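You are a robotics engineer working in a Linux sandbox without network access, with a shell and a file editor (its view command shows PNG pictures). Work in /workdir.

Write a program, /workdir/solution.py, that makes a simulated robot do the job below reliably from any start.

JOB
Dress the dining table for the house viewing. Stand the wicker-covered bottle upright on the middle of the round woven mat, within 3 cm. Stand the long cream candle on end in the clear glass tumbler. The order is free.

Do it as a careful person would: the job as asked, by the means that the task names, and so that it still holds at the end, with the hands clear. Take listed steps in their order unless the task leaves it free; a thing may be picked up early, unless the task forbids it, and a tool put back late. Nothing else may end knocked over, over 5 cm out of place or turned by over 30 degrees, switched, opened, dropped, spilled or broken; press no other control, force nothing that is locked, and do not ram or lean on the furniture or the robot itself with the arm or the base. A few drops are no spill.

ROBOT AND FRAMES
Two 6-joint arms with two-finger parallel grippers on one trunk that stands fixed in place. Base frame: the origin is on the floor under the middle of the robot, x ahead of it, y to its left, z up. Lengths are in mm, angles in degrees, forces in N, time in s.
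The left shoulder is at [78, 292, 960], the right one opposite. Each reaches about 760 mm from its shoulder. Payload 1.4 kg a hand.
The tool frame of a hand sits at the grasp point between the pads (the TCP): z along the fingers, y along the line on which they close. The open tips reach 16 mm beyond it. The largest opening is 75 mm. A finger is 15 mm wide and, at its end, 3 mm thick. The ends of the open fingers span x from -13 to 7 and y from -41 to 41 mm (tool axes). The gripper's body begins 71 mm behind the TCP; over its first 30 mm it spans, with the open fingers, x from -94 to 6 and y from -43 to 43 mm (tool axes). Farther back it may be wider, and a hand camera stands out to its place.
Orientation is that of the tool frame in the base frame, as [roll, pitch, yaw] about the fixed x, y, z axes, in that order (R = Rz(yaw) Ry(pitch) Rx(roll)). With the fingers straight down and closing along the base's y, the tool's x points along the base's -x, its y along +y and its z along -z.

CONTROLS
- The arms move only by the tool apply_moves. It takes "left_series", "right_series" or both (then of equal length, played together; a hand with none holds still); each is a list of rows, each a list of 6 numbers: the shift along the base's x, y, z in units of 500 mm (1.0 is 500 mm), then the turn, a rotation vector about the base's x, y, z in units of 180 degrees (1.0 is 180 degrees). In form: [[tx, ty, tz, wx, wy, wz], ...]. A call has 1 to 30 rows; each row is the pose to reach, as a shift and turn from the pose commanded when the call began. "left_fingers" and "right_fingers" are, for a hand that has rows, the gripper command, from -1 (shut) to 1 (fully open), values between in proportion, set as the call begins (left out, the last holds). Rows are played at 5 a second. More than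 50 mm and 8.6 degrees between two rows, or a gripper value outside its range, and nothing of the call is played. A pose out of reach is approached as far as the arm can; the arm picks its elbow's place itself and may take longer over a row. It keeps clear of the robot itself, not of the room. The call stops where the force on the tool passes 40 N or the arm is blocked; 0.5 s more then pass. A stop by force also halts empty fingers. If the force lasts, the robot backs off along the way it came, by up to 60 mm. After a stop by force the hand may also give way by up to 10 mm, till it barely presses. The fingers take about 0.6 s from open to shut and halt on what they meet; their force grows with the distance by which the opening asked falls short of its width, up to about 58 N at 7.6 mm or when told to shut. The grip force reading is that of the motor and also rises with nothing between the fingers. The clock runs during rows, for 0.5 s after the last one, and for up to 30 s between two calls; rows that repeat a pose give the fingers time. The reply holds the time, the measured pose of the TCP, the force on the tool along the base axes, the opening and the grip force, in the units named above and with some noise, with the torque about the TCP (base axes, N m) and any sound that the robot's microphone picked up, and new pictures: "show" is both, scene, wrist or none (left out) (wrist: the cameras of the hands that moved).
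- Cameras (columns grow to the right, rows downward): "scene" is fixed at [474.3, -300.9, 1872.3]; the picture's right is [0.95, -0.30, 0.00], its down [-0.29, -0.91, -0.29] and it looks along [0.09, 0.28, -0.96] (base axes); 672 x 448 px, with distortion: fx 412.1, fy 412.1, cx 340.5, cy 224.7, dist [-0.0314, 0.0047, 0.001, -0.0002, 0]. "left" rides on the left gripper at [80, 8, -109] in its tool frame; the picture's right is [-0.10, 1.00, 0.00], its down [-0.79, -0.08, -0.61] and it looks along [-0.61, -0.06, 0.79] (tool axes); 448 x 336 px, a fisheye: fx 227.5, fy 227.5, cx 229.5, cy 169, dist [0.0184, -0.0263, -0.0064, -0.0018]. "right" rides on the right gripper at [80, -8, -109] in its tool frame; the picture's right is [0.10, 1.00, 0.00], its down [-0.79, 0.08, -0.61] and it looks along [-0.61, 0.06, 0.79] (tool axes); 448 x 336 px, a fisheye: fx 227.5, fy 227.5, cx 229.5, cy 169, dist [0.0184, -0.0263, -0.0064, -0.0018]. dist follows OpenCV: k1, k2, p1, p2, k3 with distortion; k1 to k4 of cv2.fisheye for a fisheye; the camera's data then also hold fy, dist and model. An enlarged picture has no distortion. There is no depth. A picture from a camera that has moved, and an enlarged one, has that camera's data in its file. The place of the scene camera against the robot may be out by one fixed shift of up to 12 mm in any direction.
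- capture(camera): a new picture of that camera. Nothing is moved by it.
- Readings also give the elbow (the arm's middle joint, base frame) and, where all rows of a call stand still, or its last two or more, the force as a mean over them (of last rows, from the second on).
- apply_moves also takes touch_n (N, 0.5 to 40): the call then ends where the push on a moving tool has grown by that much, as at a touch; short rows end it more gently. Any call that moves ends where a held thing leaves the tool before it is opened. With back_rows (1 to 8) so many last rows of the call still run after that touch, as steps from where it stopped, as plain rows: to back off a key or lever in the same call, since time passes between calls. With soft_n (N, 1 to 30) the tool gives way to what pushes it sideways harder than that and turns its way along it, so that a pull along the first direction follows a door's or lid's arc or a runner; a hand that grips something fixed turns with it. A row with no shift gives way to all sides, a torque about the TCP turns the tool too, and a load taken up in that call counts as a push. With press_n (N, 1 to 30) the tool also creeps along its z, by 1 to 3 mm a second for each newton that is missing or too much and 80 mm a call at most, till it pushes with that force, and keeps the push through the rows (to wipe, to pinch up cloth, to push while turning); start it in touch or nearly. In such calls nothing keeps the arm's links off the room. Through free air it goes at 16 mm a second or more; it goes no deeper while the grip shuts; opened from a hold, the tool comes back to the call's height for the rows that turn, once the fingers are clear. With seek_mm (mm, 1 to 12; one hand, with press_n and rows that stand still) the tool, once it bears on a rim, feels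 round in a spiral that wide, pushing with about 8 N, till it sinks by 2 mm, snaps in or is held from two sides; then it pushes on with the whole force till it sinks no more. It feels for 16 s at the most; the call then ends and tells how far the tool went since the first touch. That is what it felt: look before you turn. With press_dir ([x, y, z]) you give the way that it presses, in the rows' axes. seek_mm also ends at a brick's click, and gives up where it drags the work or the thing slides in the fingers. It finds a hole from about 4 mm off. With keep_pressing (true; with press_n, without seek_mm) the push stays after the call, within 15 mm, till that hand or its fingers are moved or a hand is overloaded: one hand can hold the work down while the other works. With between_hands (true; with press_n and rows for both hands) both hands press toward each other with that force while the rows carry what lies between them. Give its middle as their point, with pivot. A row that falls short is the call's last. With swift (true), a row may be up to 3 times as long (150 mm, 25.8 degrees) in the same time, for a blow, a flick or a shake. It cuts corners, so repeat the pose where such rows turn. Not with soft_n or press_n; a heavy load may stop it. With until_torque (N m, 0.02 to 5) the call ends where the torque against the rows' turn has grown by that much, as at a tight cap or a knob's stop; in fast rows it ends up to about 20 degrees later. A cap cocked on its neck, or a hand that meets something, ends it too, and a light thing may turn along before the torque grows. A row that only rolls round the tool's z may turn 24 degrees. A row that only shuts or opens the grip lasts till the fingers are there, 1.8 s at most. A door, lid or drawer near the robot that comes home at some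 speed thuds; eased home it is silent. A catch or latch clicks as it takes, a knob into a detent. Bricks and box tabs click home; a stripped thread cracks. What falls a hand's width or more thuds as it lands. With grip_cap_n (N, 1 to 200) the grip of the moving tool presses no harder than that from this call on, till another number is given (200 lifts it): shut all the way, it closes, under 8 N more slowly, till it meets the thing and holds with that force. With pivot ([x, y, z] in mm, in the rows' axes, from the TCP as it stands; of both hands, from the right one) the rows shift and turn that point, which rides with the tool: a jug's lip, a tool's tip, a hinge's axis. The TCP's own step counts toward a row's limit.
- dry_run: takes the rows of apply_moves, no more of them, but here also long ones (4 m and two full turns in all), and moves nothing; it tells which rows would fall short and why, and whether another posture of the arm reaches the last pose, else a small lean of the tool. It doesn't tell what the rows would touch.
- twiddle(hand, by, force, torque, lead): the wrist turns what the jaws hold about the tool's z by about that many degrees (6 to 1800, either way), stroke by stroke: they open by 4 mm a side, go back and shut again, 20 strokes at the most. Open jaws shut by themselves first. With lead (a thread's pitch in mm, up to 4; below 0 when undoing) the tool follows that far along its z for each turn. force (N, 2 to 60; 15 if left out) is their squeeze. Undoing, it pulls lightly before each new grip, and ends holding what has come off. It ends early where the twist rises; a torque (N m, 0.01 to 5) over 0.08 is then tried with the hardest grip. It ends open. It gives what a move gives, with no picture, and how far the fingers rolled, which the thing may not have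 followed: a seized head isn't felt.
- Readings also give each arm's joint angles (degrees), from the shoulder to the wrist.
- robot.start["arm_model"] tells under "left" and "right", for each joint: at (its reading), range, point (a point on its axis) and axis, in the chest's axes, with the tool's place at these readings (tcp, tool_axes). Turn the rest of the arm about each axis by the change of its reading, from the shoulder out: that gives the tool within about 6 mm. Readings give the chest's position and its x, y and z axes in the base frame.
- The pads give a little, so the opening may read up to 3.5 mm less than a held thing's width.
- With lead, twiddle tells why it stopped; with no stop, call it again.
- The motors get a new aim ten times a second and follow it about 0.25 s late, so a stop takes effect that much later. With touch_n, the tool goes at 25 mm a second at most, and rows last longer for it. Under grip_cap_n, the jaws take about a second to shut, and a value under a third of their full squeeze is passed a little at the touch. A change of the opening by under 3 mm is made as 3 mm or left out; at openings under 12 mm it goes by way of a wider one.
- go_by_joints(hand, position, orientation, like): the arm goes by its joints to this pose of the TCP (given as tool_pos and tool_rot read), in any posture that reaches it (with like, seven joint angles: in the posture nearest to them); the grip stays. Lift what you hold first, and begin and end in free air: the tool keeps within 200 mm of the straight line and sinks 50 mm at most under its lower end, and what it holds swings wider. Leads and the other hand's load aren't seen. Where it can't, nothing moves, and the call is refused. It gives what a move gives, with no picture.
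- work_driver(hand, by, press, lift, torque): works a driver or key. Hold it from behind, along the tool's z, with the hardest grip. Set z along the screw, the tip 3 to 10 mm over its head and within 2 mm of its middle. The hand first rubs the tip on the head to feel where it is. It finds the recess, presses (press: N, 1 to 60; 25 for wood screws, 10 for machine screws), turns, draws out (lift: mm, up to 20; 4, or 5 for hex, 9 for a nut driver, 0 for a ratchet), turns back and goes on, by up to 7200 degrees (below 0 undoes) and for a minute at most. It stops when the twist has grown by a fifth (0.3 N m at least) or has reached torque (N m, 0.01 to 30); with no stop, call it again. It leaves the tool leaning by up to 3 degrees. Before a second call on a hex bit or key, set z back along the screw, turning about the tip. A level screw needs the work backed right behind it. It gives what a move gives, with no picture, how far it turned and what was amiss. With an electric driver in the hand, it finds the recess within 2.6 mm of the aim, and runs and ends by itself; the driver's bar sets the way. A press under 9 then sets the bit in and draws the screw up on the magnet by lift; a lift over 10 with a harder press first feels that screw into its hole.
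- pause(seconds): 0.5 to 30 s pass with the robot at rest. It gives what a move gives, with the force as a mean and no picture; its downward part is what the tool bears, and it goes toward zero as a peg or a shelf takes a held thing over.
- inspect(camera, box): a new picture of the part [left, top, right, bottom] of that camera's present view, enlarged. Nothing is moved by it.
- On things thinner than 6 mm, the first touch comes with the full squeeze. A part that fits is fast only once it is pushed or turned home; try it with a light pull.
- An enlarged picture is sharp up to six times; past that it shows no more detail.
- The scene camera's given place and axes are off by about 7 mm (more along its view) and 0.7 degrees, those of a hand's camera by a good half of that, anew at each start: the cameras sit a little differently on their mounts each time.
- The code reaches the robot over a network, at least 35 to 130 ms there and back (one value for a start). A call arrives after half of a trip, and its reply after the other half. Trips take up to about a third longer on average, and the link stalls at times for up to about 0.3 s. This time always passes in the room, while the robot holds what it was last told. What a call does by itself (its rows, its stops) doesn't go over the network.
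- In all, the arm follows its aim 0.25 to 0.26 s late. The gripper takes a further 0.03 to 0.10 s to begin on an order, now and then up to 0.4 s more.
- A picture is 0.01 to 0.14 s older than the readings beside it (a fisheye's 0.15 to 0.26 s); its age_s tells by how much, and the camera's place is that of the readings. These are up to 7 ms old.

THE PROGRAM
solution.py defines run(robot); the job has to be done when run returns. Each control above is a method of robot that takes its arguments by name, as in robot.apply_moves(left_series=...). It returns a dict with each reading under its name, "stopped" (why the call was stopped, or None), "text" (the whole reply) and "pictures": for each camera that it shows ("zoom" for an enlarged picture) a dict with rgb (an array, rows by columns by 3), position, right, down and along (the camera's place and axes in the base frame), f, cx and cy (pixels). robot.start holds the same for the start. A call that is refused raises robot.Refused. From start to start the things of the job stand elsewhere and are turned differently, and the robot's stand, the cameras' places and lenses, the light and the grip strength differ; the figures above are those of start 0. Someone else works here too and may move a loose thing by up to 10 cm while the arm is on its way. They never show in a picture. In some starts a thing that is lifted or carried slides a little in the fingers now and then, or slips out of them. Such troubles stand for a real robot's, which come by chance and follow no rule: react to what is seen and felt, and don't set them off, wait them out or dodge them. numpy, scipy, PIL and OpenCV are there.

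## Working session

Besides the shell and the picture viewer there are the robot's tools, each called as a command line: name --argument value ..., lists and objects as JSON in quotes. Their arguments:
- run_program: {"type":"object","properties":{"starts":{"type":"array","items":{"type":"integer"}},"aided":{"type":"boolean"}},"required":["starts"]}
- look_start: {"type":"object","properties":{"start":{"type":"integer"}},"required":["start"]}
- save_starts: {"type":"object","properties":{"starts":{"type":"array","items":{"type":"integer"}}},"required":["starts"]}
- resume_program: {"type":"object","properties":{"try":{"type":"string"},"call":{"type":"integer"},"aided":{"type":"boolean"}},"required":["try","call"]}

Start 0 reads:
time: 0.0
left_tool_pos: [284.2, 174.6, 1033.0]
left_tool_rot: [-179.5, 0.1, 179.9]
left_ft_force: [-0.7, 0.8, -0.5]
left_ft_torque: [-0.04, 0.04, -0.02]
left_opening: 75.0
left_gripper_force: 0.0
left_joint angles: [24.8, 6.0, 0.0, 86.2, 87.5, 89.6, 24.7]
left_elbow: [103.1, 279.9, 1223.2]
right_tool_pos: [278.7, -442.3, 1029.5]
right_tool_rot: [-179.3, 0.2, 179.7]
right_ft_force: [0.3, -0.1, 0.2]
right_ft_torque: [0.02, -0.03, -0.03]
right_opening: 75.0
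right_gripper_force: 0.0
right_joint angles: [-28.2, 6.3, 0.0, 86.6, 86.6, 90.6, -27.9]
right_elbow: [103.1, -322.9, 1222.2]
chest position: [-0.0, 0.0, 960.0]
chest axes: [[1.0, -0.0002, 0.0], [0.0002, 1.0, 0.0], [0.0, 0.0, 1.0]]
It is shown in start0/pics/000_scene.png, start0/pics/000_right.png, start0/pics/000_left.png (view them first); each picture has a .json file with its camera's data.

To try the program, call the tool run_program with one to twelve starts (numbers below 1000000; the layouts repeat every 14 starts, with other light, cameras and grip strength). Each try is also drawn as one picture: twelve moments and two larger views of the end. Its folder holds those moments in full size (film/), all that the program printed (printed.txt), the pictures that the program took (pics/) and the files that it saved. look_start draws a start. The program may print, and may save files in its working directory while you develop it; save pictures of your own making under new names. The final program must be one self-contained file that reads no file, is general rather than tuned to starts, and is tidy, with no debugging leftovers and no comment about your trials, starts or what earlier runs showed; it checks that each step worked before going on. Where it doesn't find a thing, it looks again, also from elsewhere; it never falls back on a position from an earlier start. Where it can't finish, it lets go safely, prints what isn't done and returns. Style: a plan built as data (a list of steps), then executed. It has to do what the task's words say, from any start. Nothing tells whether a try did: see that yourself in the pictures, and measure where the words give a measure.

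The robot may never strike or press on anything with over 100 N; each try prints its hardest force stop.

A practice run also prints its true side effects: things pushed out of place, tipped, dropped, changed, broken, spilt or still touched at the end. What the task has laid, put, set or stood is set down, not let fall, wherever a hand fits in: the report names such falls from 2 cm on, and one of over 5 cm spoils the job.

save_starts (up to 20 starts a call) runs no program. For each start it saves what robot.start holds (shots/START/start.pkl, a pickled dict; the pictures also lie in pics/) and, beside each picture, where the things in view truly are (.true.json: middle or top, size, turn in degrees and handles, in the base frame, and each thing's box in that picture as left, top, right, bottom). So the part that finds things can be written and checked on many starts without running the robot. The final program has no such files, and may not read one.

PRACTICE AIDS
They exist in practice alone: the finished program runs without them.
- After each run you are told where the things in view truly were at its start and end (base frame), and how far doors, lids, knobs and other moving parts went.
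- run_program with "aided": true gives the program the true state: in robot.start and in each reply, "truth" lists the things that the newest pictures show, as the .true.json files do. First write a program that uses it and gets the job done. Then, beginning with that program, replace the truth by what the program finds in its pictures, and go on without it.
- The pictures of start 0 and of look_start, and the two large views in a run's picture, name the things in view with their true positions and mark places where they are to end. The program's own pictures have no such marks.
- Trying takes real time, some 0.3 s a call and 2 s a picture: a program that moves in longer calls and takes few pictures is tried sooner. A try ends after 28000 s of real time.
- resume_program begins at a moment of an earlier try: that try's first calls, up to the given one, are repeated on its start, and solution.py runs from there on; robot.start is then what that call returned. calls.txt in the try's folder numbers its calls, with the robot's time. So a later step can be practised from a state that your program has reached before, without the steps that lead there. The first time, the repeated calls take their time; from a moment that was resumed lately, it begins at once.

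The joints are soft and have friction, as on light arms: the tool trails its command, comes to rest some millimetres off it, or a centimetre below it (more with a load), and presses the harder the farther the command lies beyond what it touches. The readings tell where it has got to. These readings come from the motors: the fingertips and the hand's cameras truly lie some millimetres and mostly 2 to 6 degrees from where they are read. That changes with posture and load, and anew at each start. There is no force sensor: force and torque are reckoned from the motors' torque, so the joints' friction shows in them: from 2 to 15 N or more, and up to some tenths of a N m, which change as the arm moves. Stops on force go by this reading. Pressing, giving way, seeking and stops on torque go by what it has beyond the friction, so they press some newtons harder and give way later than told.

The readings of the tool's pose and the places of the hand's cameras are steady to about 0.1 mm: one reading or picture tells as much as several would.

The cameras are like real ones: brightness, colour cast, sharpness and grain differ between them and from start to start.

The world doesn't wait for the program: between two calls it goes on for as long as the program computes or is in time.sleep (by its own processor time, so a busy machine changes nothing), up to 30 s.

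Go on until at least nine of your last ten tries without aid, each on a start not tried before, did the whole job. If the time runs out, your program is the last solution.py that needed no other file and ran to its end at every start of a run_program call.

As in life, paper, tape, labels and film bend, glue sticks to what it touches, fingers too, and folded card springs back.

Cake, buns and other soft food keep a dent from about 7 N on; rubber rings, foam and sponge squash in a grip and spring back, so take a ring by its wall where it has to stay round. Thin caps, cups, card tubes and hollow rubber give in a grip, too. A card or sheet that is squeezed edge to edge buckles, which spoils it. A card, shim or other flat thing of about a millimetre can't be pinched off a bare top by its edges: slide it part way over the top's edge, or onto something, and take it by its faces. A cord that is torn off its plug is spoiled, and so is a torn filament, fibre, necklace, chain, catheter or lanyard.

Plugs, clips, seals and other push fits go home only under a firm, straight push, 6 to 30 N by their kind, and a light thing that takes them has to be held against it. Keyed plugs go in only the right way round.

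```bash
cd /workdir && ls -laR . | head -50 && cat start0/pics/*.json && nproc && free -g && python3 -c "import numpy, scipy, cv2, sys; print(sys.version, numpy.__version__, scipy.__version__, cv2.__version__)"; pip list 2>/dev/null
```

```text
.:
total 16
drwxr-xr-x  4 agent agent 4096 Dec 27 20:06 .
drwxr-xr-x 22 root  root  4096 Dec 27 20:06 ..
drwxr-xr-x  2 agent agent 4096 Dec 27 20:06 pics
drwxr-xr-x  3 agent agent 4096 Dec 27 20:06 start0

./pics:
total 8
drwxr-xr-x 2 agent agent 4096 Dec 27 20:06 .
drwxr-xr-x 4 agent agent 4096 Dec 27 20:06 ..

./start0:
total 12
drwxr-xr-x 3 agent agent 4096 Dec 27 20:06 .
drwxr-xr-x 4 agent agent 4096 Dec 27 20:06 ..
drwxr-xr-x 2 agent agent 4096 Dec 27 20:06 pics

./start0/pics:
total 908
drwxr-xr-x 2 agent agent   4096 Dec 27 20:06 .
drwxr-xr-x 3 agent agent   4096 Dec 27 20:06 ..
-rw-r--r-- 1 agent agent    270 Jan  1  1970 000_left.json
-rw-r--r-- 1 agent agent 229276 Jan  1  1970 000_left.png
-rw-r--r-- 1 agent agent    274 Jan  1  1970 000_right.json
-rw-r--r-- 1 agent agent 217396 Jan  1  1970 000_right.png
-rw-r--r-- 1 agent agent    274 Jan  1  1970 000_scene.json
-rw-r--r-- 1 agent agent 457121 Jan  1  1970 000_scene.png
{"position": [203.2, 184.0, 1140.9], "right": [0.1, 0.995, -0.0078], "down": [0.7845, -0.074, 0.6157], "along": [0.6119, -0.0677, -0.788], "f": 227.5, "cx": 229.5, "cy": 169.0, "fy": 227.5, "dist": [0.0184, -0.0263, -0.0064, -0.0018], "model": "fisheye", "age_s": 0.258}{"position": [197.8, -448.7, 1139.0], "right": [-0.0912, 0.9958, -0.0124], "down": [0.7849, 0.0795, 0.6145], "along": [0.6129, 0.0462, -0.7888], "f": 227.5, "cx": 229.5, "cy": 169.0, "fy": 227.5, "dist": [0.0184, -0.0263, -0.0064, -0.0018], "model": "fisheye", "age_s": 0.2}{"position": [474.3, -300.9, 1872.3], "right": [0.9544, -0.2986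, 0.0], "down": [-0.2856, -0.9128, -0.292], "along": [0.0872, 0.2786, -0.9564], "f": 412.1, "cx": 340.5, "cy": 224.7, "fy": 412.1, "dist": [-0.0314, 0.0047, 0.001, -0.0002, 0], "model": "radial", "age_s": 0.031}2
               total        used        free      shared  buff/cache   available
Mem:               3           0           3           0           0           3
Swap:              0           0           0
3.13.15 (main, Aug  5 2026, 12:25:43) [GCC 15.3.0] 2.3.5 1.16.1 4.12.0
```

View /workdir/start0/pics/000_scene.png

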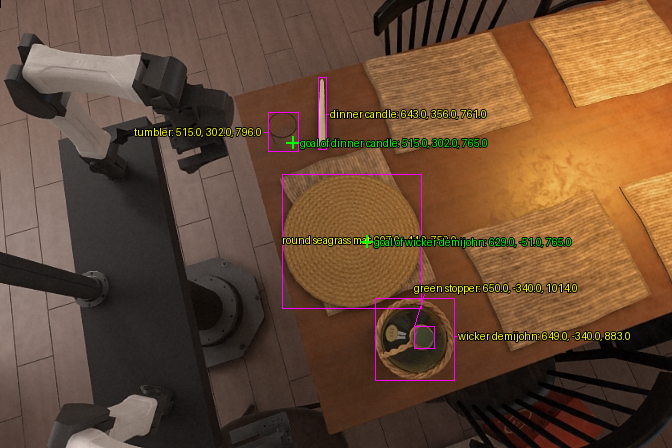

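View /workdir/start0/pics/000_right.png

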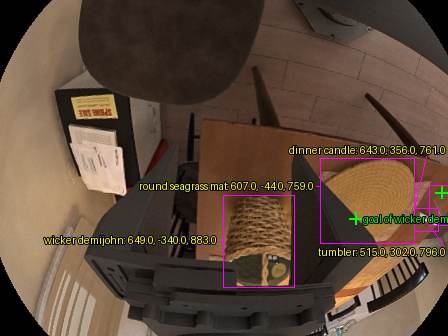

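View /workdir/start0/pics/000_left.png

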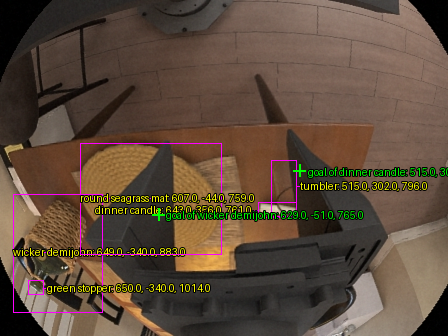

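save_starts --starts '[0,1,2,3,4,5,6,7,8,9,10,11,12,13,14,15,16,17,18,19]'

```text
shots/0: start.pkl, pics/000_scene.true.json, pics/000_right.true.json, pics/000_left.true.json
shots/1: start.pkl, pics/000_scene.true.json, pics/000_right.true.json, pics/000_left.true.json
shots/2: start.pkl, pics/000_scene.true.json, pics/000_right.true.json, pics/000_left.true.json
shots/3: start.pkl, pics/000_scene.true.json, pics/000_right.true.json, pics/000_left.true.json
shots/4: start.pkl, pics/000_scene.true.json, pics/000_right.true.json, pics/000_left.true.json
shots/5: start.pkl, pics/000_scene.true.json, pics/000_right.true.json, pics/000_left.true.json
shots/6: start.pkl, pics/000_scene.true.json, pics/000_right.true.json, pics/000_left.true.json
shots/7: start.pkl, pics/000_scene.true.json, pics/000_right.true.json, pics/000_left.true.json
shots/8: start.pkl, pics/000_scene.true.json, pics/000_right.true.json, pics/000_left.true.json
shots/9: start.pkl, pics/000_scene.true.json, pics/000_right.true.json, pics/000_left.true.json
shots/10: start.pkl, pics/000_scene.true.json, pics/000_right.true.json, pics/000_left.true.json
shots/11: start.pkl, pics/000_scene.true.json, pics/000_right.true.json, pics/000_left.true.json
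shots/12: start.pkl, pics/000_scene.true.json, pics/000_right.true.json, pics/000_left.true.json
shots/13: start.pkl, pics/000_scene.true.json, pics/000_right.true.json, pics/000_left.true.json
shots/14: start.pkl, pics/000_scene.true.json, pics/000_right.true.json, pics/000_left.true.json
shots/15: start.pkl, pics/000_scene.true.json, pics/000_right.true.json, pics/000_left.true.json
shots/16: start.pkl, pics/000_scene.true.json, pics/000_right.true.json, pics/000_left.true.json
shots/17: start.pkl, pics/000_scene.true.json, pics/000_right.true.json, pics/000_left.true.json
shots/18: start.pkl, pics/000_scene.true.json, pics/000_right.true.json, pics/000_left.true.json
shots/19: start.pkl, pics/000_scene.true.json, pics/000_right.true.json, pics/000_left.true.json
```

```bash
cd /workdir && ls -R shots/0 && cat shots/0/pics/000_scene.true.json && python3 -c "
import pickle, pprint
d=pickle.load(open('shots/0/start.pkl','rb'))
for k,v in d.items():
    if k=='pictures':
        for c,p in v.items(): print(c,{a:(b if a!='rgb' else b.shape) for a,b in p.items()})
    else: print(k, v)
"
python3 - <<'E'
import json
for s in range(20):
    d=json.load(open(f'shots/{s}/pics/000_scene.true.json'))
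    print(s)
    for t in (d if isinstance(d,list) else d.get('things',d)):
        print('   ',t)
E
```

```text
shots/0:
pics
start.pkl

shots/0/pics:
000_left.json
000_left.png
000_left.true.json
000_right.json
000_right.png
000_right.true.json
000_scene.json
000_scene.png
000_scene.true.json
{"time_s": 0.0, "things": [{"name": "wicker demijohn", "centre": [649.0, -340.0, 883.0], "size": [170.0, 172.0, 266.0], "yaw": -90.0, "tilt": 0, "foot_top_z": [750.0, 1016.0], "box": [375, 298, 454, 380]}, {"name": "round seagrass mat", "centre": [607.0, -44.0, 759.0], "size": [380.0, 380.0, 6.0], "yaw": -90.0, "tilt": 0, "foot_top_z": [756.0, 762.0], "box": [282, 174, 421, 308]}, {"name": "dinner candle", "centre": [643.0, 356.0, 761.0], "size": [241.0, 21.0, 22.0], "yaw": 73.0, "tilt": 0, "foot_top_z": [750.0, 772.0], "box": [318, 77, 326, 149]}, {"name": "tumbler", "centre": [515.0, 302.0, 796.0], "size": [80.0, 78.0, 92.0], "yaw": 102.0, "tilt": 0, "foot_top_z": [750.0, 842.0], "box": [268, 112, 298, 151]}, {"name": "green stopper", "centre": [650.0, -340.0, 1014.0], "size": [40.0, 40.0, 28.0], "yaw": -90.0, "tilt": 0, "foot_top_z": [1000.0, 1028.0], "box": [414, 326, 434, 348]}]}stopped None
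text time: 0.0
left_tool_pos: [284.2, 174.6, 1033.0]
left_tool_rot: [-179.5, 0.1, 179.9]
left_ft_force: [-0.7, 0.8, -0.5]
left_ft_torque: [-0.04, 0.04, -0.02]
left_opening: 75.0
left_gripper_force: 0.0
left_joint angles: [24.8, 6.0, 0.0, 86.2, 87.5, 89.6, 24.7]
left_elbow: [103.1, 279.9, 1223.2]
right_tool_pos: [278.7, -442.3, 1029.5]
right_tool_rot: [-179.3, 0.2, 179.7]
right_ft_force: [0.3, -0.1, 0.2]
right_ft_torque: [0.02, -0.03, -0.03]
right_opening: 75.0
right_gripper_force: 0.0
right_joint angles: [-28.2, 6.3, 0.0, 86.6, 86.6, 90.6, -27.9]
right_elbow: [103.1, -322.9, 1222.2]
chest position: [-0.0, 0.0, 960.0]
chest axes: [[1.0, -0.0002, 0.0], [0.0002, 1.0, 0.0], [0.0, 0.0, 1.0]]
time 0.0
left_tool_pos [284.2, 174.6, 1033.0]
left_tool_rot [-179.5, 0.1, 179.9]
left_ft_force [-0.7, 0.8, -0.5]
left_ft_torque [-0.04, 0.04, -0.02]
left_opening 75.0
left_gripper_force 0.0
left_joint angles [24.8, 6.0, 0.0, 86.2, 87.5, 89.6, 24.7]
left_elbow [103.1, 279.9, 1223.2]
right_tool_pos [278.7, -442.3, 1029.5]
right_tool_rot [-179.3, 0.2, 179.7]
right_ft_force [0.3, -0.1, 0.2]
right_ft_torque [0.02, -0.03, -0.03]
right_opening 75.0
right_gripper_force 0.0
right_joint angles [-28.2, 6.3, 0.0, 86.6, 86.6, 90.6, -27.9]
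right_elbow [103.1, -322.9, 1222.2]
chest position [-0.0, 0.0, 960.0]
chest axes [[1.0, -0.0002, 0.0], [0.0002, 1.0, 0.0], [0.0, 0.0, 1.0]]
scene {'position': array([ 474.3, -300.9, 1872.3]), 'right': array([ 0.9544, -0.2986,  0.    ]), 'down': array([-0.2856, -0.9128, -0.292 ]), 'along': array([ 0.0872,  0.2786, -0.9564]), 'f': 412.1, 'cx': 340.5, 'cy': 224.7, 'fy': 412.1, 'dist': array([-0.0314,  0.0047,  0.001 , -0.0002,  0.    ]), 'model': 'radial', 'age_s': 0.031, 'rgb': (448, 672, 3)}
right {'position': array([ 197.8, -448.7, 1139. ]), 'right': array([-0.0912,  0.9958, -0.0124]), 'down': array([0.7849, 0.0795, 0.6145]), 'along': array([ 0.6129,  0.0462, -0.7888]), 'f': 227.5, 'cx': 229.5, 'cy': 169.0, 'fy': 227.5, 'dist': array([ 0.0184, -0.0263, -0.0064, -0.0018]), 'model': 'fisheye', 'age_s': 0.2, 'rgb': (336, 448, 3)}
left {'position': array([ 203.2,  184. , 1140.9]), 'right': array([ 0.1   ,  0.995 , -0.0078]), 'down': array([ 0.7845, -0.074 ,  0.6157]), 'along': array([ 0.6119, -0.0677, -0.788 ]), 'f': 227.5, 'cx': 229.5, 'cy': 169.0, 'fy': 227.5, 'dist': array([ 0.0184, -0.0263, -0.0064, -0.0018]), 'model': 'fisheye', 'age_s': 0.258, 'rgb': (336, 448, 3)}
arm_model {'left': {'at': [24.84, 5.98, 0.0, 86.16, 87.52, 89.57, 24.74], 'range': [[-148.0, 173.0], [-88.0, 118.0], [0.0, 0.0], [2.0, 175.0], [-88.0, 88.0], [2.0, 178.0], [-118.0, 118.0]], 'point': [[60.0, 300.0, -40.9], [78.1, 291.6, 0.0], [78.1, 291.6, 0.0], [103.1, 280.0, 262.6], [327.3, 176.2, 313.4], [363.6, 159.5, 239.6], [327.8, 175.7, 204.1]], 'axis': [[0.0, 0.0, -1.0], [0.4201, 0.9075, 0.0], [0.0, 0.0, 0.0], [0.4201, 0.9075, 0.0], [0.4201, 0.9075, 0.0], [0.9075, -0.4201, 0.0059], [-0.0022, 0.0093, 1.0]], 'slides': [False, False, False, False, False, False, False], 'tcp': [284.1, 174.6, 73.0], 'tool_axes':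 [[-1.0, 0.0017, -0.0022], [0.0018, 1.0, -0.0093], [0.0022, -0.0093, -1.0]]}, 'right': {'at': [-28.16, 6.33, 0.0, 86.55, 86.64, 90.58, -27.86], 'range': [[-148.0, 173.0], [-88.0, 118.0], [0.0, 0.0], [2.0, 175.0], [-88.0, 88.0], [2.0, 178.0], [-118.0, 118.0]], 'point': [[60.0, -300.0, -40.9], [77.6, -309.4, 0.0], [77.6, -309.4, 0.0], [103.3, -323.1, 262.4], [321.7, -440.0, 310.0], [357.0, -459.0, 236.4], [322.3, -440.8, 200.7]], 'axis': [[0.0, 0.0, 1.0], [0.4719, 0.8816, 0.0], [0.0, 0.0, 0.0], [0.4719, 0.8816, 0.0], [0.4719, 0.8816, 0.0], [-0.8816, 0.4719, -0.0085], [0.0027, -0.0129, -0.9999]], 'slides': [False, False, False, False, False, False, False], 'tcp': [278.7, -442.3, 69.6], 'tool_axes': [[-1.0, 0.0053, -0.0028], [0.0053, 0.9999, -0.0129], [0.0027, -0.0129, -0.9999]]}}
0
    {'name': 'wicker demijohn', 'centre': [649.0, -340.0, 883.0], 'size': [170.0, 172.0, 266.0], 'yaw': -90.0, 'tilt': 0, 'foot_top_z': [750.0, 1016.0], 'box': [375, 298, 454, 380]}
    {'name': 'round seagrass mat', 'centre': [607.0, -44.0, 759.0], 'size': [380.0, 380.0, 6.0], 'yaw': -90.0, 'tilt': 0, 'foot_top_z': [756.0, 762.0], 'box': [282, 174, 421, 308]}
    {'name': 'dinner candle', 'centre': [643.0, 356.0, 761.0], 'size': [241.0, 21.0, 22.0], 'yaw': 73.0, 'tilt': 0, 'foot_top_z': [750.0, 772.0], 'box': [318, 77, 326, 149]}
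    {'name': 'tumbler', 'centre': [515.0, 302.0, 796.0], 'size': [80.0, 78.0, 92.0], 'yaw': 102.0, 'tilt': 0, 'foot_top_z': [750.0, 842.0], 'box': [268, 112, 298, 151]}
    {'name': 'green stopper', 'centre': [650.0, -340.0, 1014.0], 'size': [40.0, 40.0, 28.0], 'yaw': -90.0, 'tilt': 0, 'foot_top_z': [1000.0, 1028.0], 'box': [414, 326, 434, 348]}
1
    {'name': 'wicker demijohn', 'centre': [412.0, -342.0, 883.0], 'size': [170.0, 172.0, 266.0], 'yaw': -93.0, 'tilt': 0, 'foot_top_z': [750.0, 1016.0], 'box': [111, 178, 203, 259]}
    {'name': 'round seagrass mat', 'centre': [541.0, 8.0, 759.0], 'size': [380.0, 380.0, 6.0], 'yaw': -91.0, 'tilt': 0, 'foot_top_z': [756.0, 762.0], 'box': [238, 197, 390, 350]}
    {'name': 'dinner candle', 'centre': [567.0, 296.0, 761.0], 'size': [241.0, 21.0, 22.0], 'yaw': -11.0, 'tilt': 0, 'foot_top_z': [750.0, 772.0], 'box': [420, 231, 440, 328]}
    {'name': 'tumbler', 'centre': [516.0, 511.0, 796.0], 'size': [80.0, 78.0, 92.0], 'yaw': -173.0, 'tilt': 0, 'foot_top_z': [750.0, 842.0], 'box': [497, 237, 542, 270]}
    {'name': 'green stopper', 'centre': [413.0, -342.0, 1014.0], 'size': [40.0, 40.0, 28.0], 'yaw': -93.0, 'tilt': 0, 'foot_top_z': [1000.0, 1028.0], 'box': [119, 202, 140, 222]}
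    {'name': 'woven place mat', 'centre': [549.0, 26.0, 752.0], 'corners': [[690.0, -183.0, 753.0], [691.0, 246.0, 753.0], [382.0, 218.0, 753.0], [409.0, -202.0, 753.0]], 'top_z': 765.0, 'own_corners': [[409.0, -202.0, 753.0], [690.0, -183.0, 753.0], [691.0, 246.0, 753.0], [382.0, 218.0, 753.0]], 'lies_open': 0.93, 'box': [231, 207, 411, 337]}
2
    {'name': 'wicker demijohn', 'centre': [499.0, -290.0, 883.0], 'size': [170.0, 172.0, 266.0], 'yaw': -90.0, 'tilt': 0, 'foot_top_z': [750.0, 1016.0], 'box': [161, 295, 245, 373]}
    {'name': 'round seagrass mat', 'centre': [443.0, 8.0, 759.0], 'size': [380.0, 380.0, 6.0], 'yaw': 175.0, 'tilt': 0, 'foot_top_z': [756.0, 762.0], 'box': [243, 195, 383, 335]}
    {'name': 'dinner candle', 'centre': [529.0, 364.0, 761.0], 'size': [241.0, 21.0, 22.0], 'yaw': 12.0, 'tilt': 0, 'foot_top_z': [750.0, 772.0], 'box': [416, 205, 472, 281]}
    {'name': 'tumbler', 'centre': [383.0, 483.0, 796.0], 'size': [80.0, 78.0, 92.0], 'yaw': -120.0, 'tilt': 0, 'foot_top_z': [750.0, 842.0], 'box': [448, 156, 485, 191]}
    {'name': 'green stopper', 'centre': [500.0, -290.0, 1014.0], 'size': [40.0, 40.0, 28.0], 'yaw': -90.0, 'tilt': 0, 'foot_top_z': [1000.0, 1028.0], 'box': [171, 330, 191, 350]}
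    {'name': 'woven place mat', 'centre': [495.0, 35.0, 752.0], 'corners': [[649.0, -179.0, 753.0], [633.0, 249.0, 753.0], [328.0, 220.0, 753.0], [350.0, -176.0, 753.0]], 'top_z': 765.0, 'own_corners': [[350.0, -176.0, 753.0], [649.0, -179.0, 753.0], [633.0, 249.0, 753.0], [328.0, 220.0, 753.0]], 'lies_open': 0.94, 'box': [239, 197, 421, 362]}
3
    {'name': 'wicker demijohn', 'centre': [451.0, -340.0, 883.0], 'size': [170.0, 172.0, 266.0], 'yaw': 44.0, 'tilt': 0, 'foot_top_z': [750.0, 1016.0], 'box': [221, 106, 282, 166]}
    {'name': 'round seagrass mat', 'centre': [541.0, 8.0, 759.0], 'size': [380.0, 380.0, 6.0], 'yaw': -91.0, 'tilt': 0, 'foot_top_z': [756.0, 762.0], 'box': [251, 183, 356, 288]}
    {'name': 'dinner candle', 'centre': [565.0, 324.0, 761.0], 'size': [241.0, 21.0, 22.0], 'yaw': 14.0, 'tilt': 0, 'foot_top_z': [750.0, 772.0], 'box': [332, 279, 375, 337]}
    {'name': 'tumbler', 'centre': [496.0, 496.0, 796.0], 'size': [80.0, 78.0, 92.0], 'yaw': 169.0, 'tilt': 0, 'foot_top_z': [750.0, 842.0], 'box': [389, 322, 416, 352]}
    {'name': 'green stopper', 'centre': [450.0, -339.0, 1014.0], 'size': [40.0, 40.0, 28.0], 'yaw': 44.0, 'tilt': 0, 'foot_top_z': [1000.0, 1028.0], 'box': [234, 112, 248, 126]}
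    {'name': 'padded stool', 'centre': [115.0, -575.0, 331.0], 'size': [430.0, 430.0, 662.0], 'yaw': -98.0, 'tilt': 0, 'foot_top_z': [0.0, 662.0], 'box': [258, 19, 352, 142]}
    {'name': 'woven place mat', 'centre': [549.0, 26.0, 752.0], 'corners': [[690.0, -183.0, 753.0], [691.0, 246.0, 753.0], [382.0, 218.0, 753.0], [409.0, -202.0, 753.0]], 'top_z': 765.0, 'own_corners': [[409.0, -202.0, 753.0], [690.0, -183.0, 753.0], [691.0, 246.0, 753.0], [382.0, 218.0, 753.0]], 'lies_open': 0.93, 'box': [239, 169, 374, 313]}
4
    {'name': 'wicker demijohn', 'centre': [434.0, -386.0, 883.0], 'size': [170.0, 172.0, 266.0], 'yaw': 46.0, 'tilt': 0, 'foot_top_z': [750.0, 1016.0], 'box': [188, 117, 262, 199]}
    {'name': 'round seagrass mat', 'centre': [541.0, -42.0, 759.0], 'size': [380.0, 380.0, 6.0], 'yaw': -91.0, 'tilt': 0, 'foot_top_z': [756.0, 762.0], 'box': [208, 219, 356, 362]}
    {'name': 'dinner candle', 'centre': [489.0, 251.0, 761.0], 'size': [241.0, 21.0, 22.0], 'yaw': 12.0, 'tilt': 0, 'foot_top_z': [750.0, 772.0], 'box': [345, 316, 405, 406]}
    {'name': 'tumbler', 'centre': [488.0, 373.0, 796.0], 'size': [80.0, 78.0, 92.0], 'yaw': -148.0, 'tilt': 0, 'foot_top_z': [750.0, 842.0], 'box': [397, 379, 437, 419]}
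    {'name': 'green stopper', 'centre': [433.0, -385.0, 1014.0], 'size': [40.0, 40.0, 28.0], 'yaw': 46.0, 'tilt': 0, 'foot_top_z': [1000.0, 1028.0], 'box': [206, 111, 222, 126]}
    {'name': 'padded stool', 'centre': [115.0, -625.0, 331.0], 'size': [430.0, 430.0, 662.0], 'yaw': -98.0, 'tilt': 0, 'foot_top_z': [0.0, 662.0], 'box': [215, 56, 344, 200]}
    {'name': 'woven place mat', 'centre': [549.0, -24.0, 752.0], 'corners': [[690.0, -233.0, 753.0], [691.0, 196.0, 753.0], [382.0, 168.0, 753.0], [409.0, -252.0, 753.0]], 'top_z': 765.0, 'own_corners': [[409.0, -252.0, 753.0], [690.0, -233.0, 753.0], [691.0, 196.0, 753.0], [382.0, 168.0, 753.0]], 'lies_open': 0.93, 'box': [194, 203, 383, 402]}
5
    {'name': 'wicker demijohn', 'centre': [549.0, -340.0, 883.0], 'size': [170.0, 172.0, 266.0], 'yaw': -90.0, 'tilt': 0, 'foot_top_z': [750.0, 1016.0], 'box': [221, 71, 289, 148]}
    {'name': 'round seagrass mat', 'centre': [541.0, -42.0, 759.0], 'size': [380.0, 380.0, 6.0], 'yaw': -91.0, 'tilt': 0, 'foot_top_z': [756.0, 762.0], 'box': [228, 154, 357, 282]}
    {'name': 'dinner candle', 'centre': [554.0, 273.0, 761.0], 'size': [241.0, 21.0, 22.0], 'yaw': 10.0, 'tilt': 0, 'foot_top_z': [750.0, 772.0], 'box': [275, 302, 356, 345]}
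    {'name': 'tumbler', 'centre': [500.0, 385.0, 796.0], 'size': [80.0, 78.0, 92.0], 'yaw': -145.0, 'tilt': 0, 'foot_top_z': [750.0, 842.0], 'box': [330, 345, 361, 381]}
    {'name': 'green stopper', 'centre': [550.0, -340.0, 1014.0], 'size': [40.0, 40.0, 28.0], 'yaw': -90.0, 'tilt': 0, 'foot_top_z': [1000.0, 1028.0], 'box': [236, 70, 254, 87]}
    {'name': 'woven place mat', 'centre': [548.0, -25.0, 752.0], 'corners': [[686.0, -234.0, 753.0], [690.0, 196.0, 753.0], [382.0, 169.0, 753.0], [409.0, -253.0, 753.0]], 'top_z': 765.0, 'own_corners': [[409.0, -253.0, 753.0], [686.0, -234.0, 753.0], [690.0, 196.0, 753.0], [382.0, 169.0, 753.0]], 'lies_open': 0.94, 'box': [231, 141, 364, 310]}
6
    {'name': 'wicker demijohn', 'centre': [499.0, -340.0, 883.0], 'size': [170.0, 172.0, 266.0], 'yaw': -90.0, 'tilt': 0, 'foot_top_z': [750.0, 1016.0], 'box': [190, 86, 264, 170]}
    {'name': 'round seagrass mat', 'centre': [491.0, -42.0, 759.0], 'size': [380.0, 380.0, 6.0], 'yaw': -91.0, 'tilt': 0, 'foot_top_z': [756.0, 762.0], 'box': [211, 170, 363, 315]}
    {'name': 'dinner candle', 'centre': [342.0, 303.0, 761.0], 'size': [241.0, 21.0, 22.0], 'yaw': -131.0, 'tilt': 0, 'foot_top_z': [750.0, 772.0], 'box': [391, 285, 417, 388]}
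    {'name': 'tumbler', 'centre': [496.0, 371.0, 796.0], 'size': [80.0, 78.0, 92.0], 'yaw': 25.0, 'tilt': 0, 'foot_top_z': [750.0, 842.0], 'box': [343, 371, 380, 410]}
    {'name': 'green stopper', 'centre': [500.0, -340.0, 1014.0], 'size': [40.0, 40.0, 28.0], 'yaw': -90.0, 'tilt': 0, 'foot_top_z': [1000.0, 1028.0], 'box': [208, 83, 226, 100]}
    {'name': 'woven place mat', 'centre': [498.0, -25.0, 752.0], 'corners': [[636.0, -234.0, 753.0], [640.0, 196.0, 753.0], [332.0, 169.0, 753.0], [359.0, -253.0, 753.0]], 'top_z': 765.0, 'own_corners': [[359.0, -253.0, 753.0], [636.0, -234.0, 753.0], [640.0, 196.0, 753.0], [332.0, 169.0, 753.0]], 'lies_open': 0.94, 'box': [205, 152, 382, 353]}
7
    {'name': 'wicker demijohn', 'centre': [524.0, -376.0, 883.0], 'size': [170.0, 172.0, 266.0], 'yaw': 83.0, 'tilt': 0, 'foot_top_z': [750.0, 1016.0], 'box': [147, 276, 234, 355]}
    {'name': 'round seagrass mat', 'centre': [576.0, 8.0, 759.0], 'size': [380.0, 380.0, 6.0], 'yaw': 1.0, 'tilt': 0, 'foot_top_z': [756.0, 762.0], 'box': [277, 199, 422, 345]}
    {'name': 'dinner candle', 'centre': [484.0, 276.0, 761.0], 'size': [241.0, 21.0, 22.0], 'yaw': 179.0, 'tilt': 0, 'foot_top_z': [750.0, 772.0], 'box': [407, 158, 449, 241]}
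    {'name': 'tumbler', 'centre': [589.0, 454.0, 796.0], 'size': [80.0, 78.0, 92.0], 'yaw': 59.0, 'tilt': 0, 'foot_top_z': [750.0, 842.0], 'box': [489, 187, 531, 222]}
    {'name': 'green stopper', 'centre': [523.0, -376.0, 1014.0], 'size': [40.0, 40.0, 28.0], 'yaw': 83.0, 'tilt': 0, 'foot_top_z': [1000.0, 1028.0], 'box': [157, 309, 176, 329]}
    {'name': 'padded stool', 'centre': [165.0, -625.0, 331.0], 'size': [430.0, 430.0, 662.0], 'yaw': -98.0, 'tilt': 0, 'foot_top_z': [0.0, 662.0], 'box': [32, 159, 212, 305]}
8
    {'name': 'wicker demijohn', 'centre': [499.0, -290.0, 883.0], 'size': [170.0, 172.0, 266.0], 'yaw': -90.0, 'tilt': 0, 'foot_top_z': [750.0, 1016.0], 'box': [271, 310, 339, 381]}
    {'name': 'round seagrass mat', 'centre': [491.0, 8.0, 759.0], 'size': [380.0, 380.0, 6.0], 'yaw': -91.0, 'tilt': 0, 'foot_top_z': [756.0, 762.0], 'box': [305, 205, 424, 323]}
    {'name': 'dinner candle', 'centre': [422.0, 403.0, 761.0], 'size': [241.0, 21.0, 22.0], 'yaw': 177.0, 'tilt': 0, 'foot_top_z': [750.0, 772.0], 'box': [385, 142, 444, 182]}
    {'name': 'tumbler', 'centre': [479.0, 510.0, 796.0], 'size': [80.0, 78.0, 92.0], 'yaw': -86.0, 'tilt': 0, 'foot_top_z': [750.0, 842.0], 'box': [433, 126, 462, 158]}
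    {'name': 'green stopper', 'centre': [500.0, -290.0, 1014.0], 'size': [40.0, 40.0, 28.0], 'yaw': -90.0, 'tilt': 0, 'foot_top_z': [1000.0, 1028.0], 'box': [291, 337, 309, 356]}
    {'name': 'woven place mat', 'centre': [498.0, 25.0, 752.0], 'corners': [[636.0, -184.0, 753.0], [640.0, 246.0, 753.0], [332.0, 219.0, 753.0], [359.0, -203.0, 753.0]], 'top_z': 765.0, 'own_corners': [[359.0, -203.0, 753.0], [636.0, -184.0, 753.0], [640.0, 246.0, 753.0], [332.0, 219.0, 753.0]], 'lies_open': 0.94, 'box': [291, 186, 442, 340]}
9
    {'name': 'wicker demijohn', 'centre': [447.0, -392.0, 883.0], 'size': [170.0, 172.0, 266.0], 'yaw': 152.0, 'tilt': 0, 'foot_top_z': [750.0, 1016.0], 'box': [240, 99, 300, 169]}
    {'name': 'round seagrass mat', 'centre': [541.0, -42.0, 759.0], 'size': [380.0, 380.0, 6.0], 'yaw': -91.0, 'tilt': 0, 'foot_top_z': [756.0, 762.0], 'box': [242, 195, 367, 318]}
    {'name': 'dinner candle', 'centre': [493.0, 290.0, 761.0], 'size': [241.0, 21.0, 22.0], 'yaw': -176.0, 'tilt': 0, 'foot_top_z': [750.0, 772.0], 'box': [340, 318, 410, 370]}
    {'name': 'tumbler', 'centre': [535.0, 403.0, 796.0], 'size': [80.0, 78.0, 92.0], 'yaw': -79.0, 'tilt': 0, 'foot_top_z': [750.0, 842.0], 'box': [371, 372, 401, 403]}
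    {'name': 'green stopper', 'centre': [446.0, -393.0, 1014.0], 'size': [40.0, 40.0, 28.0], 'yaw': 152.0, 'tilt': 0, 'foot_top_z': [1000.0, 1028.0], 'box': [257, 102, 271, 115]}
    {'name': 'padded stool', 'centre': [115.0, -625.0, 331.0], 'size': [430.0, 430.0, 662.0], 'yaw': -98.0, 'tilt': 0, 'foot_top_z': [0.0, 662.0], 'box': [273, 33, 382, 163]}
    {'name': 'woven place mat', 'centre': [548.0, -24.0, 752.0], 'corners': [[689.0, -232.0, 753.0], [689.0, 198.0, 753.0], [382.0, 169.0, 753.0], [408.0, -252.0, 753.0]], 'top_z': 765.0, 'own_corners': [[408.0, -252.0, 753.0], [689.0, -232.0, 753.0], [689.0, 198.0, 753.0], [382.0, 169.0, 753.0]], 'lies_open': 0.94, 'box': [234, 178, 385, 350]}
10
    {'name': 'wicker demijohn', 'centre': [488.0, -390.0, 883.0], 'size': [170.0, 172.0, 266.0], 'yaw': -163.0, 'tilt': 0, 'foot_top_z': [750.0, 1016.0], 'box': [132, 160, 223, 243]}
    {'name': 'round seagrass mat', 'centre': [503.0, -47.0, 759.0], 'size': [380.0, 380.0, 6.0], 'yaw': 88.0, 'tilt': 0, 'foot_top_z': [755.0, 763.0], 'box': [241, 196, 400, 354]}
    {'name': 'dinner candle', 'centre': [575.0, 237.0, 761.0], 'size': [241.0, 21.0, 22.0], 'yaw': 6.0, 'tilt': 0, 'foot_top_z': [750.0, 772.0], 'box': [407, 295, 438, 400]}
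    {'name': 'tumbler', 'centre': [460.0, 372.0, 796.0], 'size': [80.0, 78.0, 92.0], 'yaw': -10.0, 'tilt': 0, 'foot_top_z': [750.0, 842.0], 'box': [475, 302, 521, 339]}
    {'name': 'green stopper', 'centre': [488.0, -391.0, 1014.0], 'size': [40.0, 40.0, 28.0], 'yaw': -163.0, 'tilt': 0, 'foot_top_z': [1000.0, 1028.0], 'box': [143, 174, 165, 194]}
    {'name': 'padded stool', 'centre': [165.0, -625.0, 331.0], 'size': [430.0, 430.0, 662.0], 'yaw': -98.0, 'tilt': 0, 'foot_top_z': [0.0, 662.0], 'box': [106, 27, 290, 180]}
11
    {'name': 'wicker demijohn', 'centre': [599.0, -340.0, 883.0], 'size': [170.0, 172.0, 266.0], 'yaw': -90.0, 'tilt': 0, 'foot_top_z': [750.0, 1016.0], 'box': [259, 316, 323, 383]}
    {'name': 'round seagrass mat', 'centre': [591.0, -42.0, 759.0], 'size': [380.0, 380.0, 6.0], 'yaw': -91.0, 'tilt': 0, 'foot_top_z': [756.0, 762.0], 'box': [304, 216, 419, 332]}
    {'name': 'dinner candle', 'centre': [474.0, 343.0, 761.0], 'size': [241.0, 21.0, 22.0], 'yaw': -1.0, 'tilt': 0, 'foot_top_z': [750.0, 772.0], 'box': [390, 145, 441, 197]}
    {'name': 'tumbler', 'centre': [504.0, 460.0, 796.0], 'size': [80.0, 78.0, 92.0], 'yaw': -6.0, 'tilt': 0, 'foot_top_z': [750.0, 842.0], 'box': [434, 134, 464, 165]}
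    {'name': 'green stopper', 'centre': [600.0, -340.0, 1014.0], 'size': [40.0, 40.0, 28.0], 'yaw': -90.0, 'tilt': 0, 'foot_top_z': [1000.0, 1028.0], 'box': [276, 348, 293, 366]}
    {'name': 'padded stool', 'centre': [165.0, -625.0, 331.0], 'size': [430.0, 430.0, 662.0], 'yaw': -98.0, 'tilt': 0, 'foot_top_z': [0.0, 662.0], 'box': [102, 247, 243, 369]}
12
    {'name': 'wicker demijohn', 'centre': [418.0, -350.0, 883.0], 'size': [170.0, 172.0, 266.0], 'yaw': 98.0, 'tilt': 0, 'foot_top_z': [750.0, 1016.0], 'box': [119, 160, 214, 245]}
    {'name': 'round seagrass mat', 'centre': [491.0, -42.0, 759.0], 'size': [380.0, 380.0, 6.0], 'yaw': -91.0, 'tilt': 0, 'foot_top_z': [756.0, 762.0], 'box': [203, 219, 367, 384]}
    {'name': 'dinner candle', 'centre': [448.0, 293.0, 761.0], 'size': [241.0, 21.0, 22.0], 'yaw': -3.0, 'tilt': 0, 'foot_top_z': [750.0, 772.0], 'box': [399, 322, 438, 397]}
    {'name': 'tumbler', 'centre': [375.0, 449.0, 796.0], 'size': [80.0, 78.0, 92.0], 'yaw': -81.0, 'tilt': 0, 'foot_top_z': [750.0, 842.0], 'box': [483, 328, 531, 367]}
    {'name': 'green stopper', 'centre': [417.0, -350.0, 1014.0], 'size': [40.0, 40.0, 28.0], 'yaw': 98.0, 'tilt': 0, 'foot_top_z': [1000.0, 1028.0], 'box': [130, 177, 152, 197]}
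    {'name': 'woven place mat', 'centre': [498.0, -25.0, 752.0], 'corners': [[636.0, -234.0, 753.0], [640.0, 196.0, 753.0], [332.0, 169.0, 753.0], [359.0, -253.0, 753.0]], 'top_z': 765.0, 'own_corners': [[359.0, -253.0, 753.0], [636.0, -234.0, 753.0], [640.0, 196.0, 753.0], [332.0, 169.0, 753.0]], 'lies_open': 0.94, 'box': [183, 211, 396, 405]}
13
    {'name': 'wicker demijohn', 'centre': [452.0, -325.0, 883.0], 'size': [170.0, 172.0, 266.0], 'yaw': -63.0, 'tilt': 0, 'foot_top_z': [750.0, 1016.0], 'box': [205, 274, 282, 350]}
    {'name': 'round seagrass mat', 'centre': [460.0, 70.0, 759.0], 'size': [380.0, 380.0, 6.0], 'yaw': 179.0, 'tilt': 0, 'foot_top_z': [755.0, 763.0], 'box': [307, 170, 440, 300]}
    {'name': 'dinner candle', 'centre': [386.0, 319.0, 761.0], 'size': [241.0, 21.0, 22.0], 'yaw': -25.0, 'tilt': 0, 'foot_top_z': [750.0, 772.0], 'box': [419, 146, 436, 208]}
    {'name': 'tumbler', 'centre': [505.0, 493.0, 796.0], 'size': [80.0, 78.0, 92.0], 'yaw': -79.0, 'tilt': 0, 'foot_top_z': [750.0, 842.0], 'box': [484, 142, 523, 178]}
    {'name': 'green stopper', 'centre': [453.0, -325.0, 1014.0], 'size': [40.0, 40.0, 28.0], 'yaw': -63.0, 'tilt': 0, 'foot_top_z': [1000.0, 1028.0], 'box': [221, 302, 240, 321]}
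    {'name': 'woven place mat', 'centre': [547.0, 26.0, 752.0], 'corners': [[701.0, -183.0, 753.0], [694.0, 242.0, 753.0], [376.0, 228.0, 753.0], [402.0, -203.0, 753.0]], 'top_z': 764.0, 'own_corners': [[402.0, -203.0, 753.0], [701.0, -183.0, 753.0], [694.0, 242.0, 753.0], [376.0, 228.0, 753.0]], 'lies_open': 1.0, 'box': [283, 225, 471, 357]}
14
    {'name': 'wicker demijohn', 'centre': [649.0, -340.0, 883.0], 'size': [170.0, 172.0, 266.0], 'yaw': -90.0, 'tilt': 0, 'foot_top_z': [750.0, 1016.0], 'box': [424, 86, 502, 176]}
    {'name': 'round seagrass mat', 'centre': [607.0, -44.0, 759.0], 'size': [380.0, 380.0, 6.0], 'yaw': -90.0, 'tilt': 0, 'foot_top_z': [756.0, 762.0], 'box': [288, 146, 438, 283]}
    {'name': 'dinner candle', 'centre': [643.0, 356.0, 761.0], 'size': [241.0, 21.0, 22.0], 'yaw': 73.0, 'tilt': 0, 'foot_top_z': [750.0, 772.0], 'box': [159, 256, 261, 281]}
    {'name': 'tumbler', 'centre': [515.0, 302.0, 796.0], 'size': [80.0, 78.0, 92.0], 'yaw': 102.0, 'tilt': 0, 'foot_top_z': [750.0, 842.0], 'box': [228, 279, 268, 321]}
    {'name': 'green stopper', 'centre': [650.0, -340.0, 1014.0], 'size': [40.0, 40.0, 28.0], 'yaw': -90.0, 'tilt': 0, 'foot_top_z': [1000.0, 1028.0], 'box': [469, 80, 487, 96]}
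    {'name': 'woven place mat', 'centre': [631.0, -11.0, 753.0], 'corners': [[788.0, -226.0, 753.0], [769.0, 205.0, 753.0], [463.0, 187.0, 753.0], [483.0, -226.0, 753.0]], 'top_z': 765.0, 'own_corners': [[483.0, -226.0, 753.0], [788.0, -226.0, 753.0], [769.0, 205.0, 753.0], [463.0, 187.0, 753.0]], 'lies_open': 0.97, 'box': [248, 131, 449, 302]}
15
    {'name': 'wicker demijohn', 'centre': [412.0, -342.0, 883.0], 'size': [170.0, 172.0, 266.0], 'yaw': -93.0, 'tilt': 0, 'foot_top_z': [750.0, 1016.0], 'box': [115, 188, 207, 280]}
    {'name': 'round seagrass mat', 'centre': [541.0, 8.0, 759.0], 'size': [380.0, 380.0, 6.0], 'yaw': -91.0, 'tilt': 0, 'foot_top_z': [756.0, 762.0], 'box': [244, 215, 403, 370]}
    {'name': 'dinner candle', 'centre': [567.0, 296.0, 761.0], 'size': [241.0, 21.0, 22.0], 'yaw': -11.0, 'tilt': 0, 'foot_top_z': [750.0, 772.0], 'box': [439, 237, 449, 341]}
    {'name': 'tumbler', 'centre': [516.0, 511.0, 796.0], 'size': [80.0, 78.0, 92.0], 'yaw': -173.0, 'tilt': 0, 'foot_top_z': [750.0, 842.0], 'box': [511, 230, 556, 271]}
    {'name': 'green stopper', 'centre': [413.0, -342.0, 1014.0], 'size': [40.0, 40.0, 28.0], 'yaw': -93.0, 'tilt': 0, 'foot_top_z': [1000.0, 1028.0], 'box': [125, 201, 146, 220]}
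    {'name': 'woven place mat', 'centre': [549.0, 26.0, 752.0], 'corners': [[690.0, -183.0, 753.0], [691.0, 246.0, 753.0], [382.0, 218.0, 753.0], [409.0, -202.0, 753.0]], 'top_z': 765.0, 'own_corners': [[409.0, -202.0, 753.0], [690.0, -183.0, 753.0], [691.0, 246.0, 753.0], [382.0, 218.0, 753.0]], 'lies_open': 0.93, 'box': [236, 220, 432, 360]}
16
    {'name': 'wicker demijohn', 'centre': [499.0, -290.0, 883.0], 'size': [170.0, 172.0, 266.0], 'yaw': -90.0, 'tilt': 0, 'foot_top_z': [750.0, 1016.0], 'box': [125, 120, 214, 202]}
    {'name': 'round seagrass mat', 'centre': [443.0, 8.0, 759.0], 'size': [380.0, 380.0, 6.0], 'yaw': 175.0, 'tilt': 0, 'foot_top_z': [756.0, 762.0], 'box': [210, 163, 360, 313]}
    {'name': 'dinner candle', 'centre': [529.0, 364.0, 761.0], 'size': [241.0, 21.0, 22.0], 'yaw': 12.0, 'tilt': 0, 'foot_top_z': [750.0, 772.0], 'box': [339, 316, 395, 408]}
    {'name': 'tumbler', 'centre': [383.0, 483.0, 796.0], 'size': [80.0, 78.0, 92.0], 'yaw': -120.0, 'tilt': 0, 'foot_top_z': [750.0, 842.0], 'box': [428, 335, 468, 373]}
    {'name': 'green stopper', 'centre': [500.0, -290.0, 1014.0], 'size': [40.0, 40.0, 28.0], 'yaw': -90.0, 'tilt': 0, 'foot_top_z': [1000.0, 1028.0], 'box': [134, 131, 154, 150]}
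    {'name': 'woven place mat', 'centre': [495.0, 35.0, 752.0], 'corners': [[649.0, -179.0, 753.0], [633.0, 249.0, 753.0], [328.0, 220.0, 753.0], [350.0, -176.0, 753.0]], 'top_z': 765.0, 'own_corners': [[350.0, -176.0, 753.0], [649.0, -179.0, 753.0], [633.0, 249.0, 753.0], [328.0, 220.0, 753.0]], 'lies_open': 0.94, 'box': [176, 163, 375, 359]}
17
    {'name': 'wicker demijohn', 'centre': [451.0, -340.0, 883.0], 'size': [170.0, 172.0, 266.0], 'yaw': 44.0, 'tilt': 0, 'foot_top_z': [750.0, 1016.0], 'box': [133, 186, 219, 270]}
    {'name': 'round seagrass mat', 'centre': [541.0, 8.0, 759.0], 'size': [380.0, 380.0, 6.0], 'yaw': -91.0, 'tilt': 0, 'foot_top_z': [756.0, 762.0], 'box': [241, 223, 395, 374]}
    {'name': 'dinner candle', 'centre': [565.0, 324.0, 761.0], 'size': [241.0, 21.0, 22.0], 'yaw': 14.0, 'tilt': 0, 'foot_top_z': [750.0, 772.0], 'box': [432, 270, 458, 373]}
    {'name': 'tumbler', 'centre': [496.0, 496.0, 796.0], 'size': [80.0, 78.0, 92.0], 'yaw': 169.0, 'tilt': 0, 'foot_top_z': [750.0, 842.0], 'box': [499, 274, 544, 314]}
    {'name': 'green stopper', 'centre': [450.0, -339.0, 1014.0], 'size': [40.0, 40.0, 28.0], 'yaw': 44.0, 'tilt': 0, 'foot_top_z': [1000.0, 1028.0], 'box': [145, 191, 165, 209]}
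    {'name': 'padded stool', 'centre': [115.0, -575.0, 331.0], 'size': [430.0, 430.0, 662.0], 'yaw': -98.0, 'tilt': 0, 'foot_top_z': [0.0, 662.0], 'box': [86, 96, 260, 223]}
    {'name': 'woven place mat', 'centre': [549.0, 26.0, 752.0], 'corners': [[690.0, -183.0, 753.0], [691.0, 246.0, 753.0], [382.0, 218.0, 753.0], [409.0, -202.0, 753.0]], 'top_z': 765.0, 'own_corners': [[409.0, -202.0, 753.0], [690.0, -183.0, 753.0], [691.0, 246.0, 753.0], [382.0, 218.0, 753.0]], 'lies_open': 0.93, 'box': [231, 236, 413, 368]}
18
    {'name': 'wicker demijohn', 'centre': [434.0, -386.0, 883.0], 'size': [170.0, 172.0, 266.0], 'yaw': 46.0, 'tilt': 0, 'foot_top_z': [750.0, 1016.0], 'box': [144, 158, 235, 243]}
    {'name': 'round seagrass mat', 'centre': [541.0, -42.0, 759.0], 'size': [380.0, 380.0, 6.0], 'yaw': -91.0, 'tilt': 0, 'foot_top_z': [756.0, 762.0], 'box': [229, 236, 393, 402]}
    {'name': 'dinner candle', 'centre': [489.0, 251.0, 761.0], 'size': [241.0, 21.0, 22.0], 'yaw': 12.0, 'tilt': 0, 'foot_top_z': [750.0, 772.0], 'box': [423, 299, 449, 409]}
    {'name': 'tumbler', 'centre': [488.0, 373.0, 796.0], 'size': [80.0, 78.0, 92.0], 'yaw': -148.0, 'tilt': 0, 'foot_top_z': [750.0, 842.0], 'box': [468, 357, 515, 397]}
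    {'name': 'green stopper', 'centre': [433.0, -385.0, 1014.0], 'size': [40.0, 40.0, 28.0], 'yaw': 46.0, 'tilt': 0, 'foot_top_z': [1000.0, 1028.0], 'box': [159, 169, 179, 189]}
    {'name': 'padded stool', 'centre': [115.0, -625.0, 331.0], 'size': [430.0, 430.0, 662.0], 'yaw': -98.0, 'tilt': 0, 'foot_top_z': [0.0, 662.0], 'box': [121, 32, 302, 184]}
    {'name': 'woven place mat', 'centre': [549.0, -24.0, 752.0], 'corners': [[690.0, -233.0, 753.0], [691.0, 196.0, 753.0], [382.0, 168.0, 753.0], [409.0, -252.0, 753.0]], 'top_z': 765.0, 'own_corners': [[409.0, -252.0, 753.0], [690.0, -233.0, 753.0], [691.0, 196.0, 753.0], [382.0, 168.0, 753.0]], 'lies_open': 0.93, 'box': [209, 229, 420, 425]}
19
    {'name': 'wicker demijohn', 'centre': [549.0, -340.0, 883.0], 'size': [170.0, 172.0, 266.0], 'yaw': -90.0, 'tilt': 0, 'foot_top_z': [750.0, 1016.0], 'box': [264, 317, 322, 380]}
    {'name': 'round seagrass mat', 'centre': [541.0, -42.0, 759.0], 'size': [380.0, 380.0, 6.0], 'yaw': -91.0, 'tilt': 0, 'foot_top_z': [756.0, 762.0], 'box': [289, 213, 392, 318]}
    {'name': 'dinner candle', 'centre': [554.0, 273.0, 761.0], 'size': [241.0, 21.0, 22.0], 'yaw': 10.0, 'tilt': 0, 'foot_top_z': [750.0, 772.0], 'box': [356, 181, 418, 206]}
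    {'name': 'tumbler', 'centre': [500.0, 385.0, 796.0], 'size': [80.0, 78.0, 92.0], 'yaw': -145.0, 'tilt': 0, 'foot_top_z': [750.0, 842.0], 'box': [379, 145, 402, 173]}
    {'name': 'green stopper', 'centre': [550.0, -340.0, 1014.0], 'size': [40.0, 40.0, 28.0], 'yaw': -90.0, 'tilt': 0, 'foot_top_z': [1000.0, 1028.0], 'box': [279, 352, 293, 367]}
    {'name': 'woven place mat', 'centre': [548.0, -25.0, 752.0], 'corners': [[686.0, -234.0, 753.0], [690.0, 196.0, 753.0], [382.0, 169.0, 753.0], [409.0, -253.0, 753.0]], 'top_z': 765.0, 'own_corners': [[409.0, -253.0, 753.0], [686.0, -234.0, 753.0], [690.0, 196.0, 753.0], [382.0, 169.0, 753.0]], 'lies_open': 0.94, 'box': [280, 195, 407, 331]}
```

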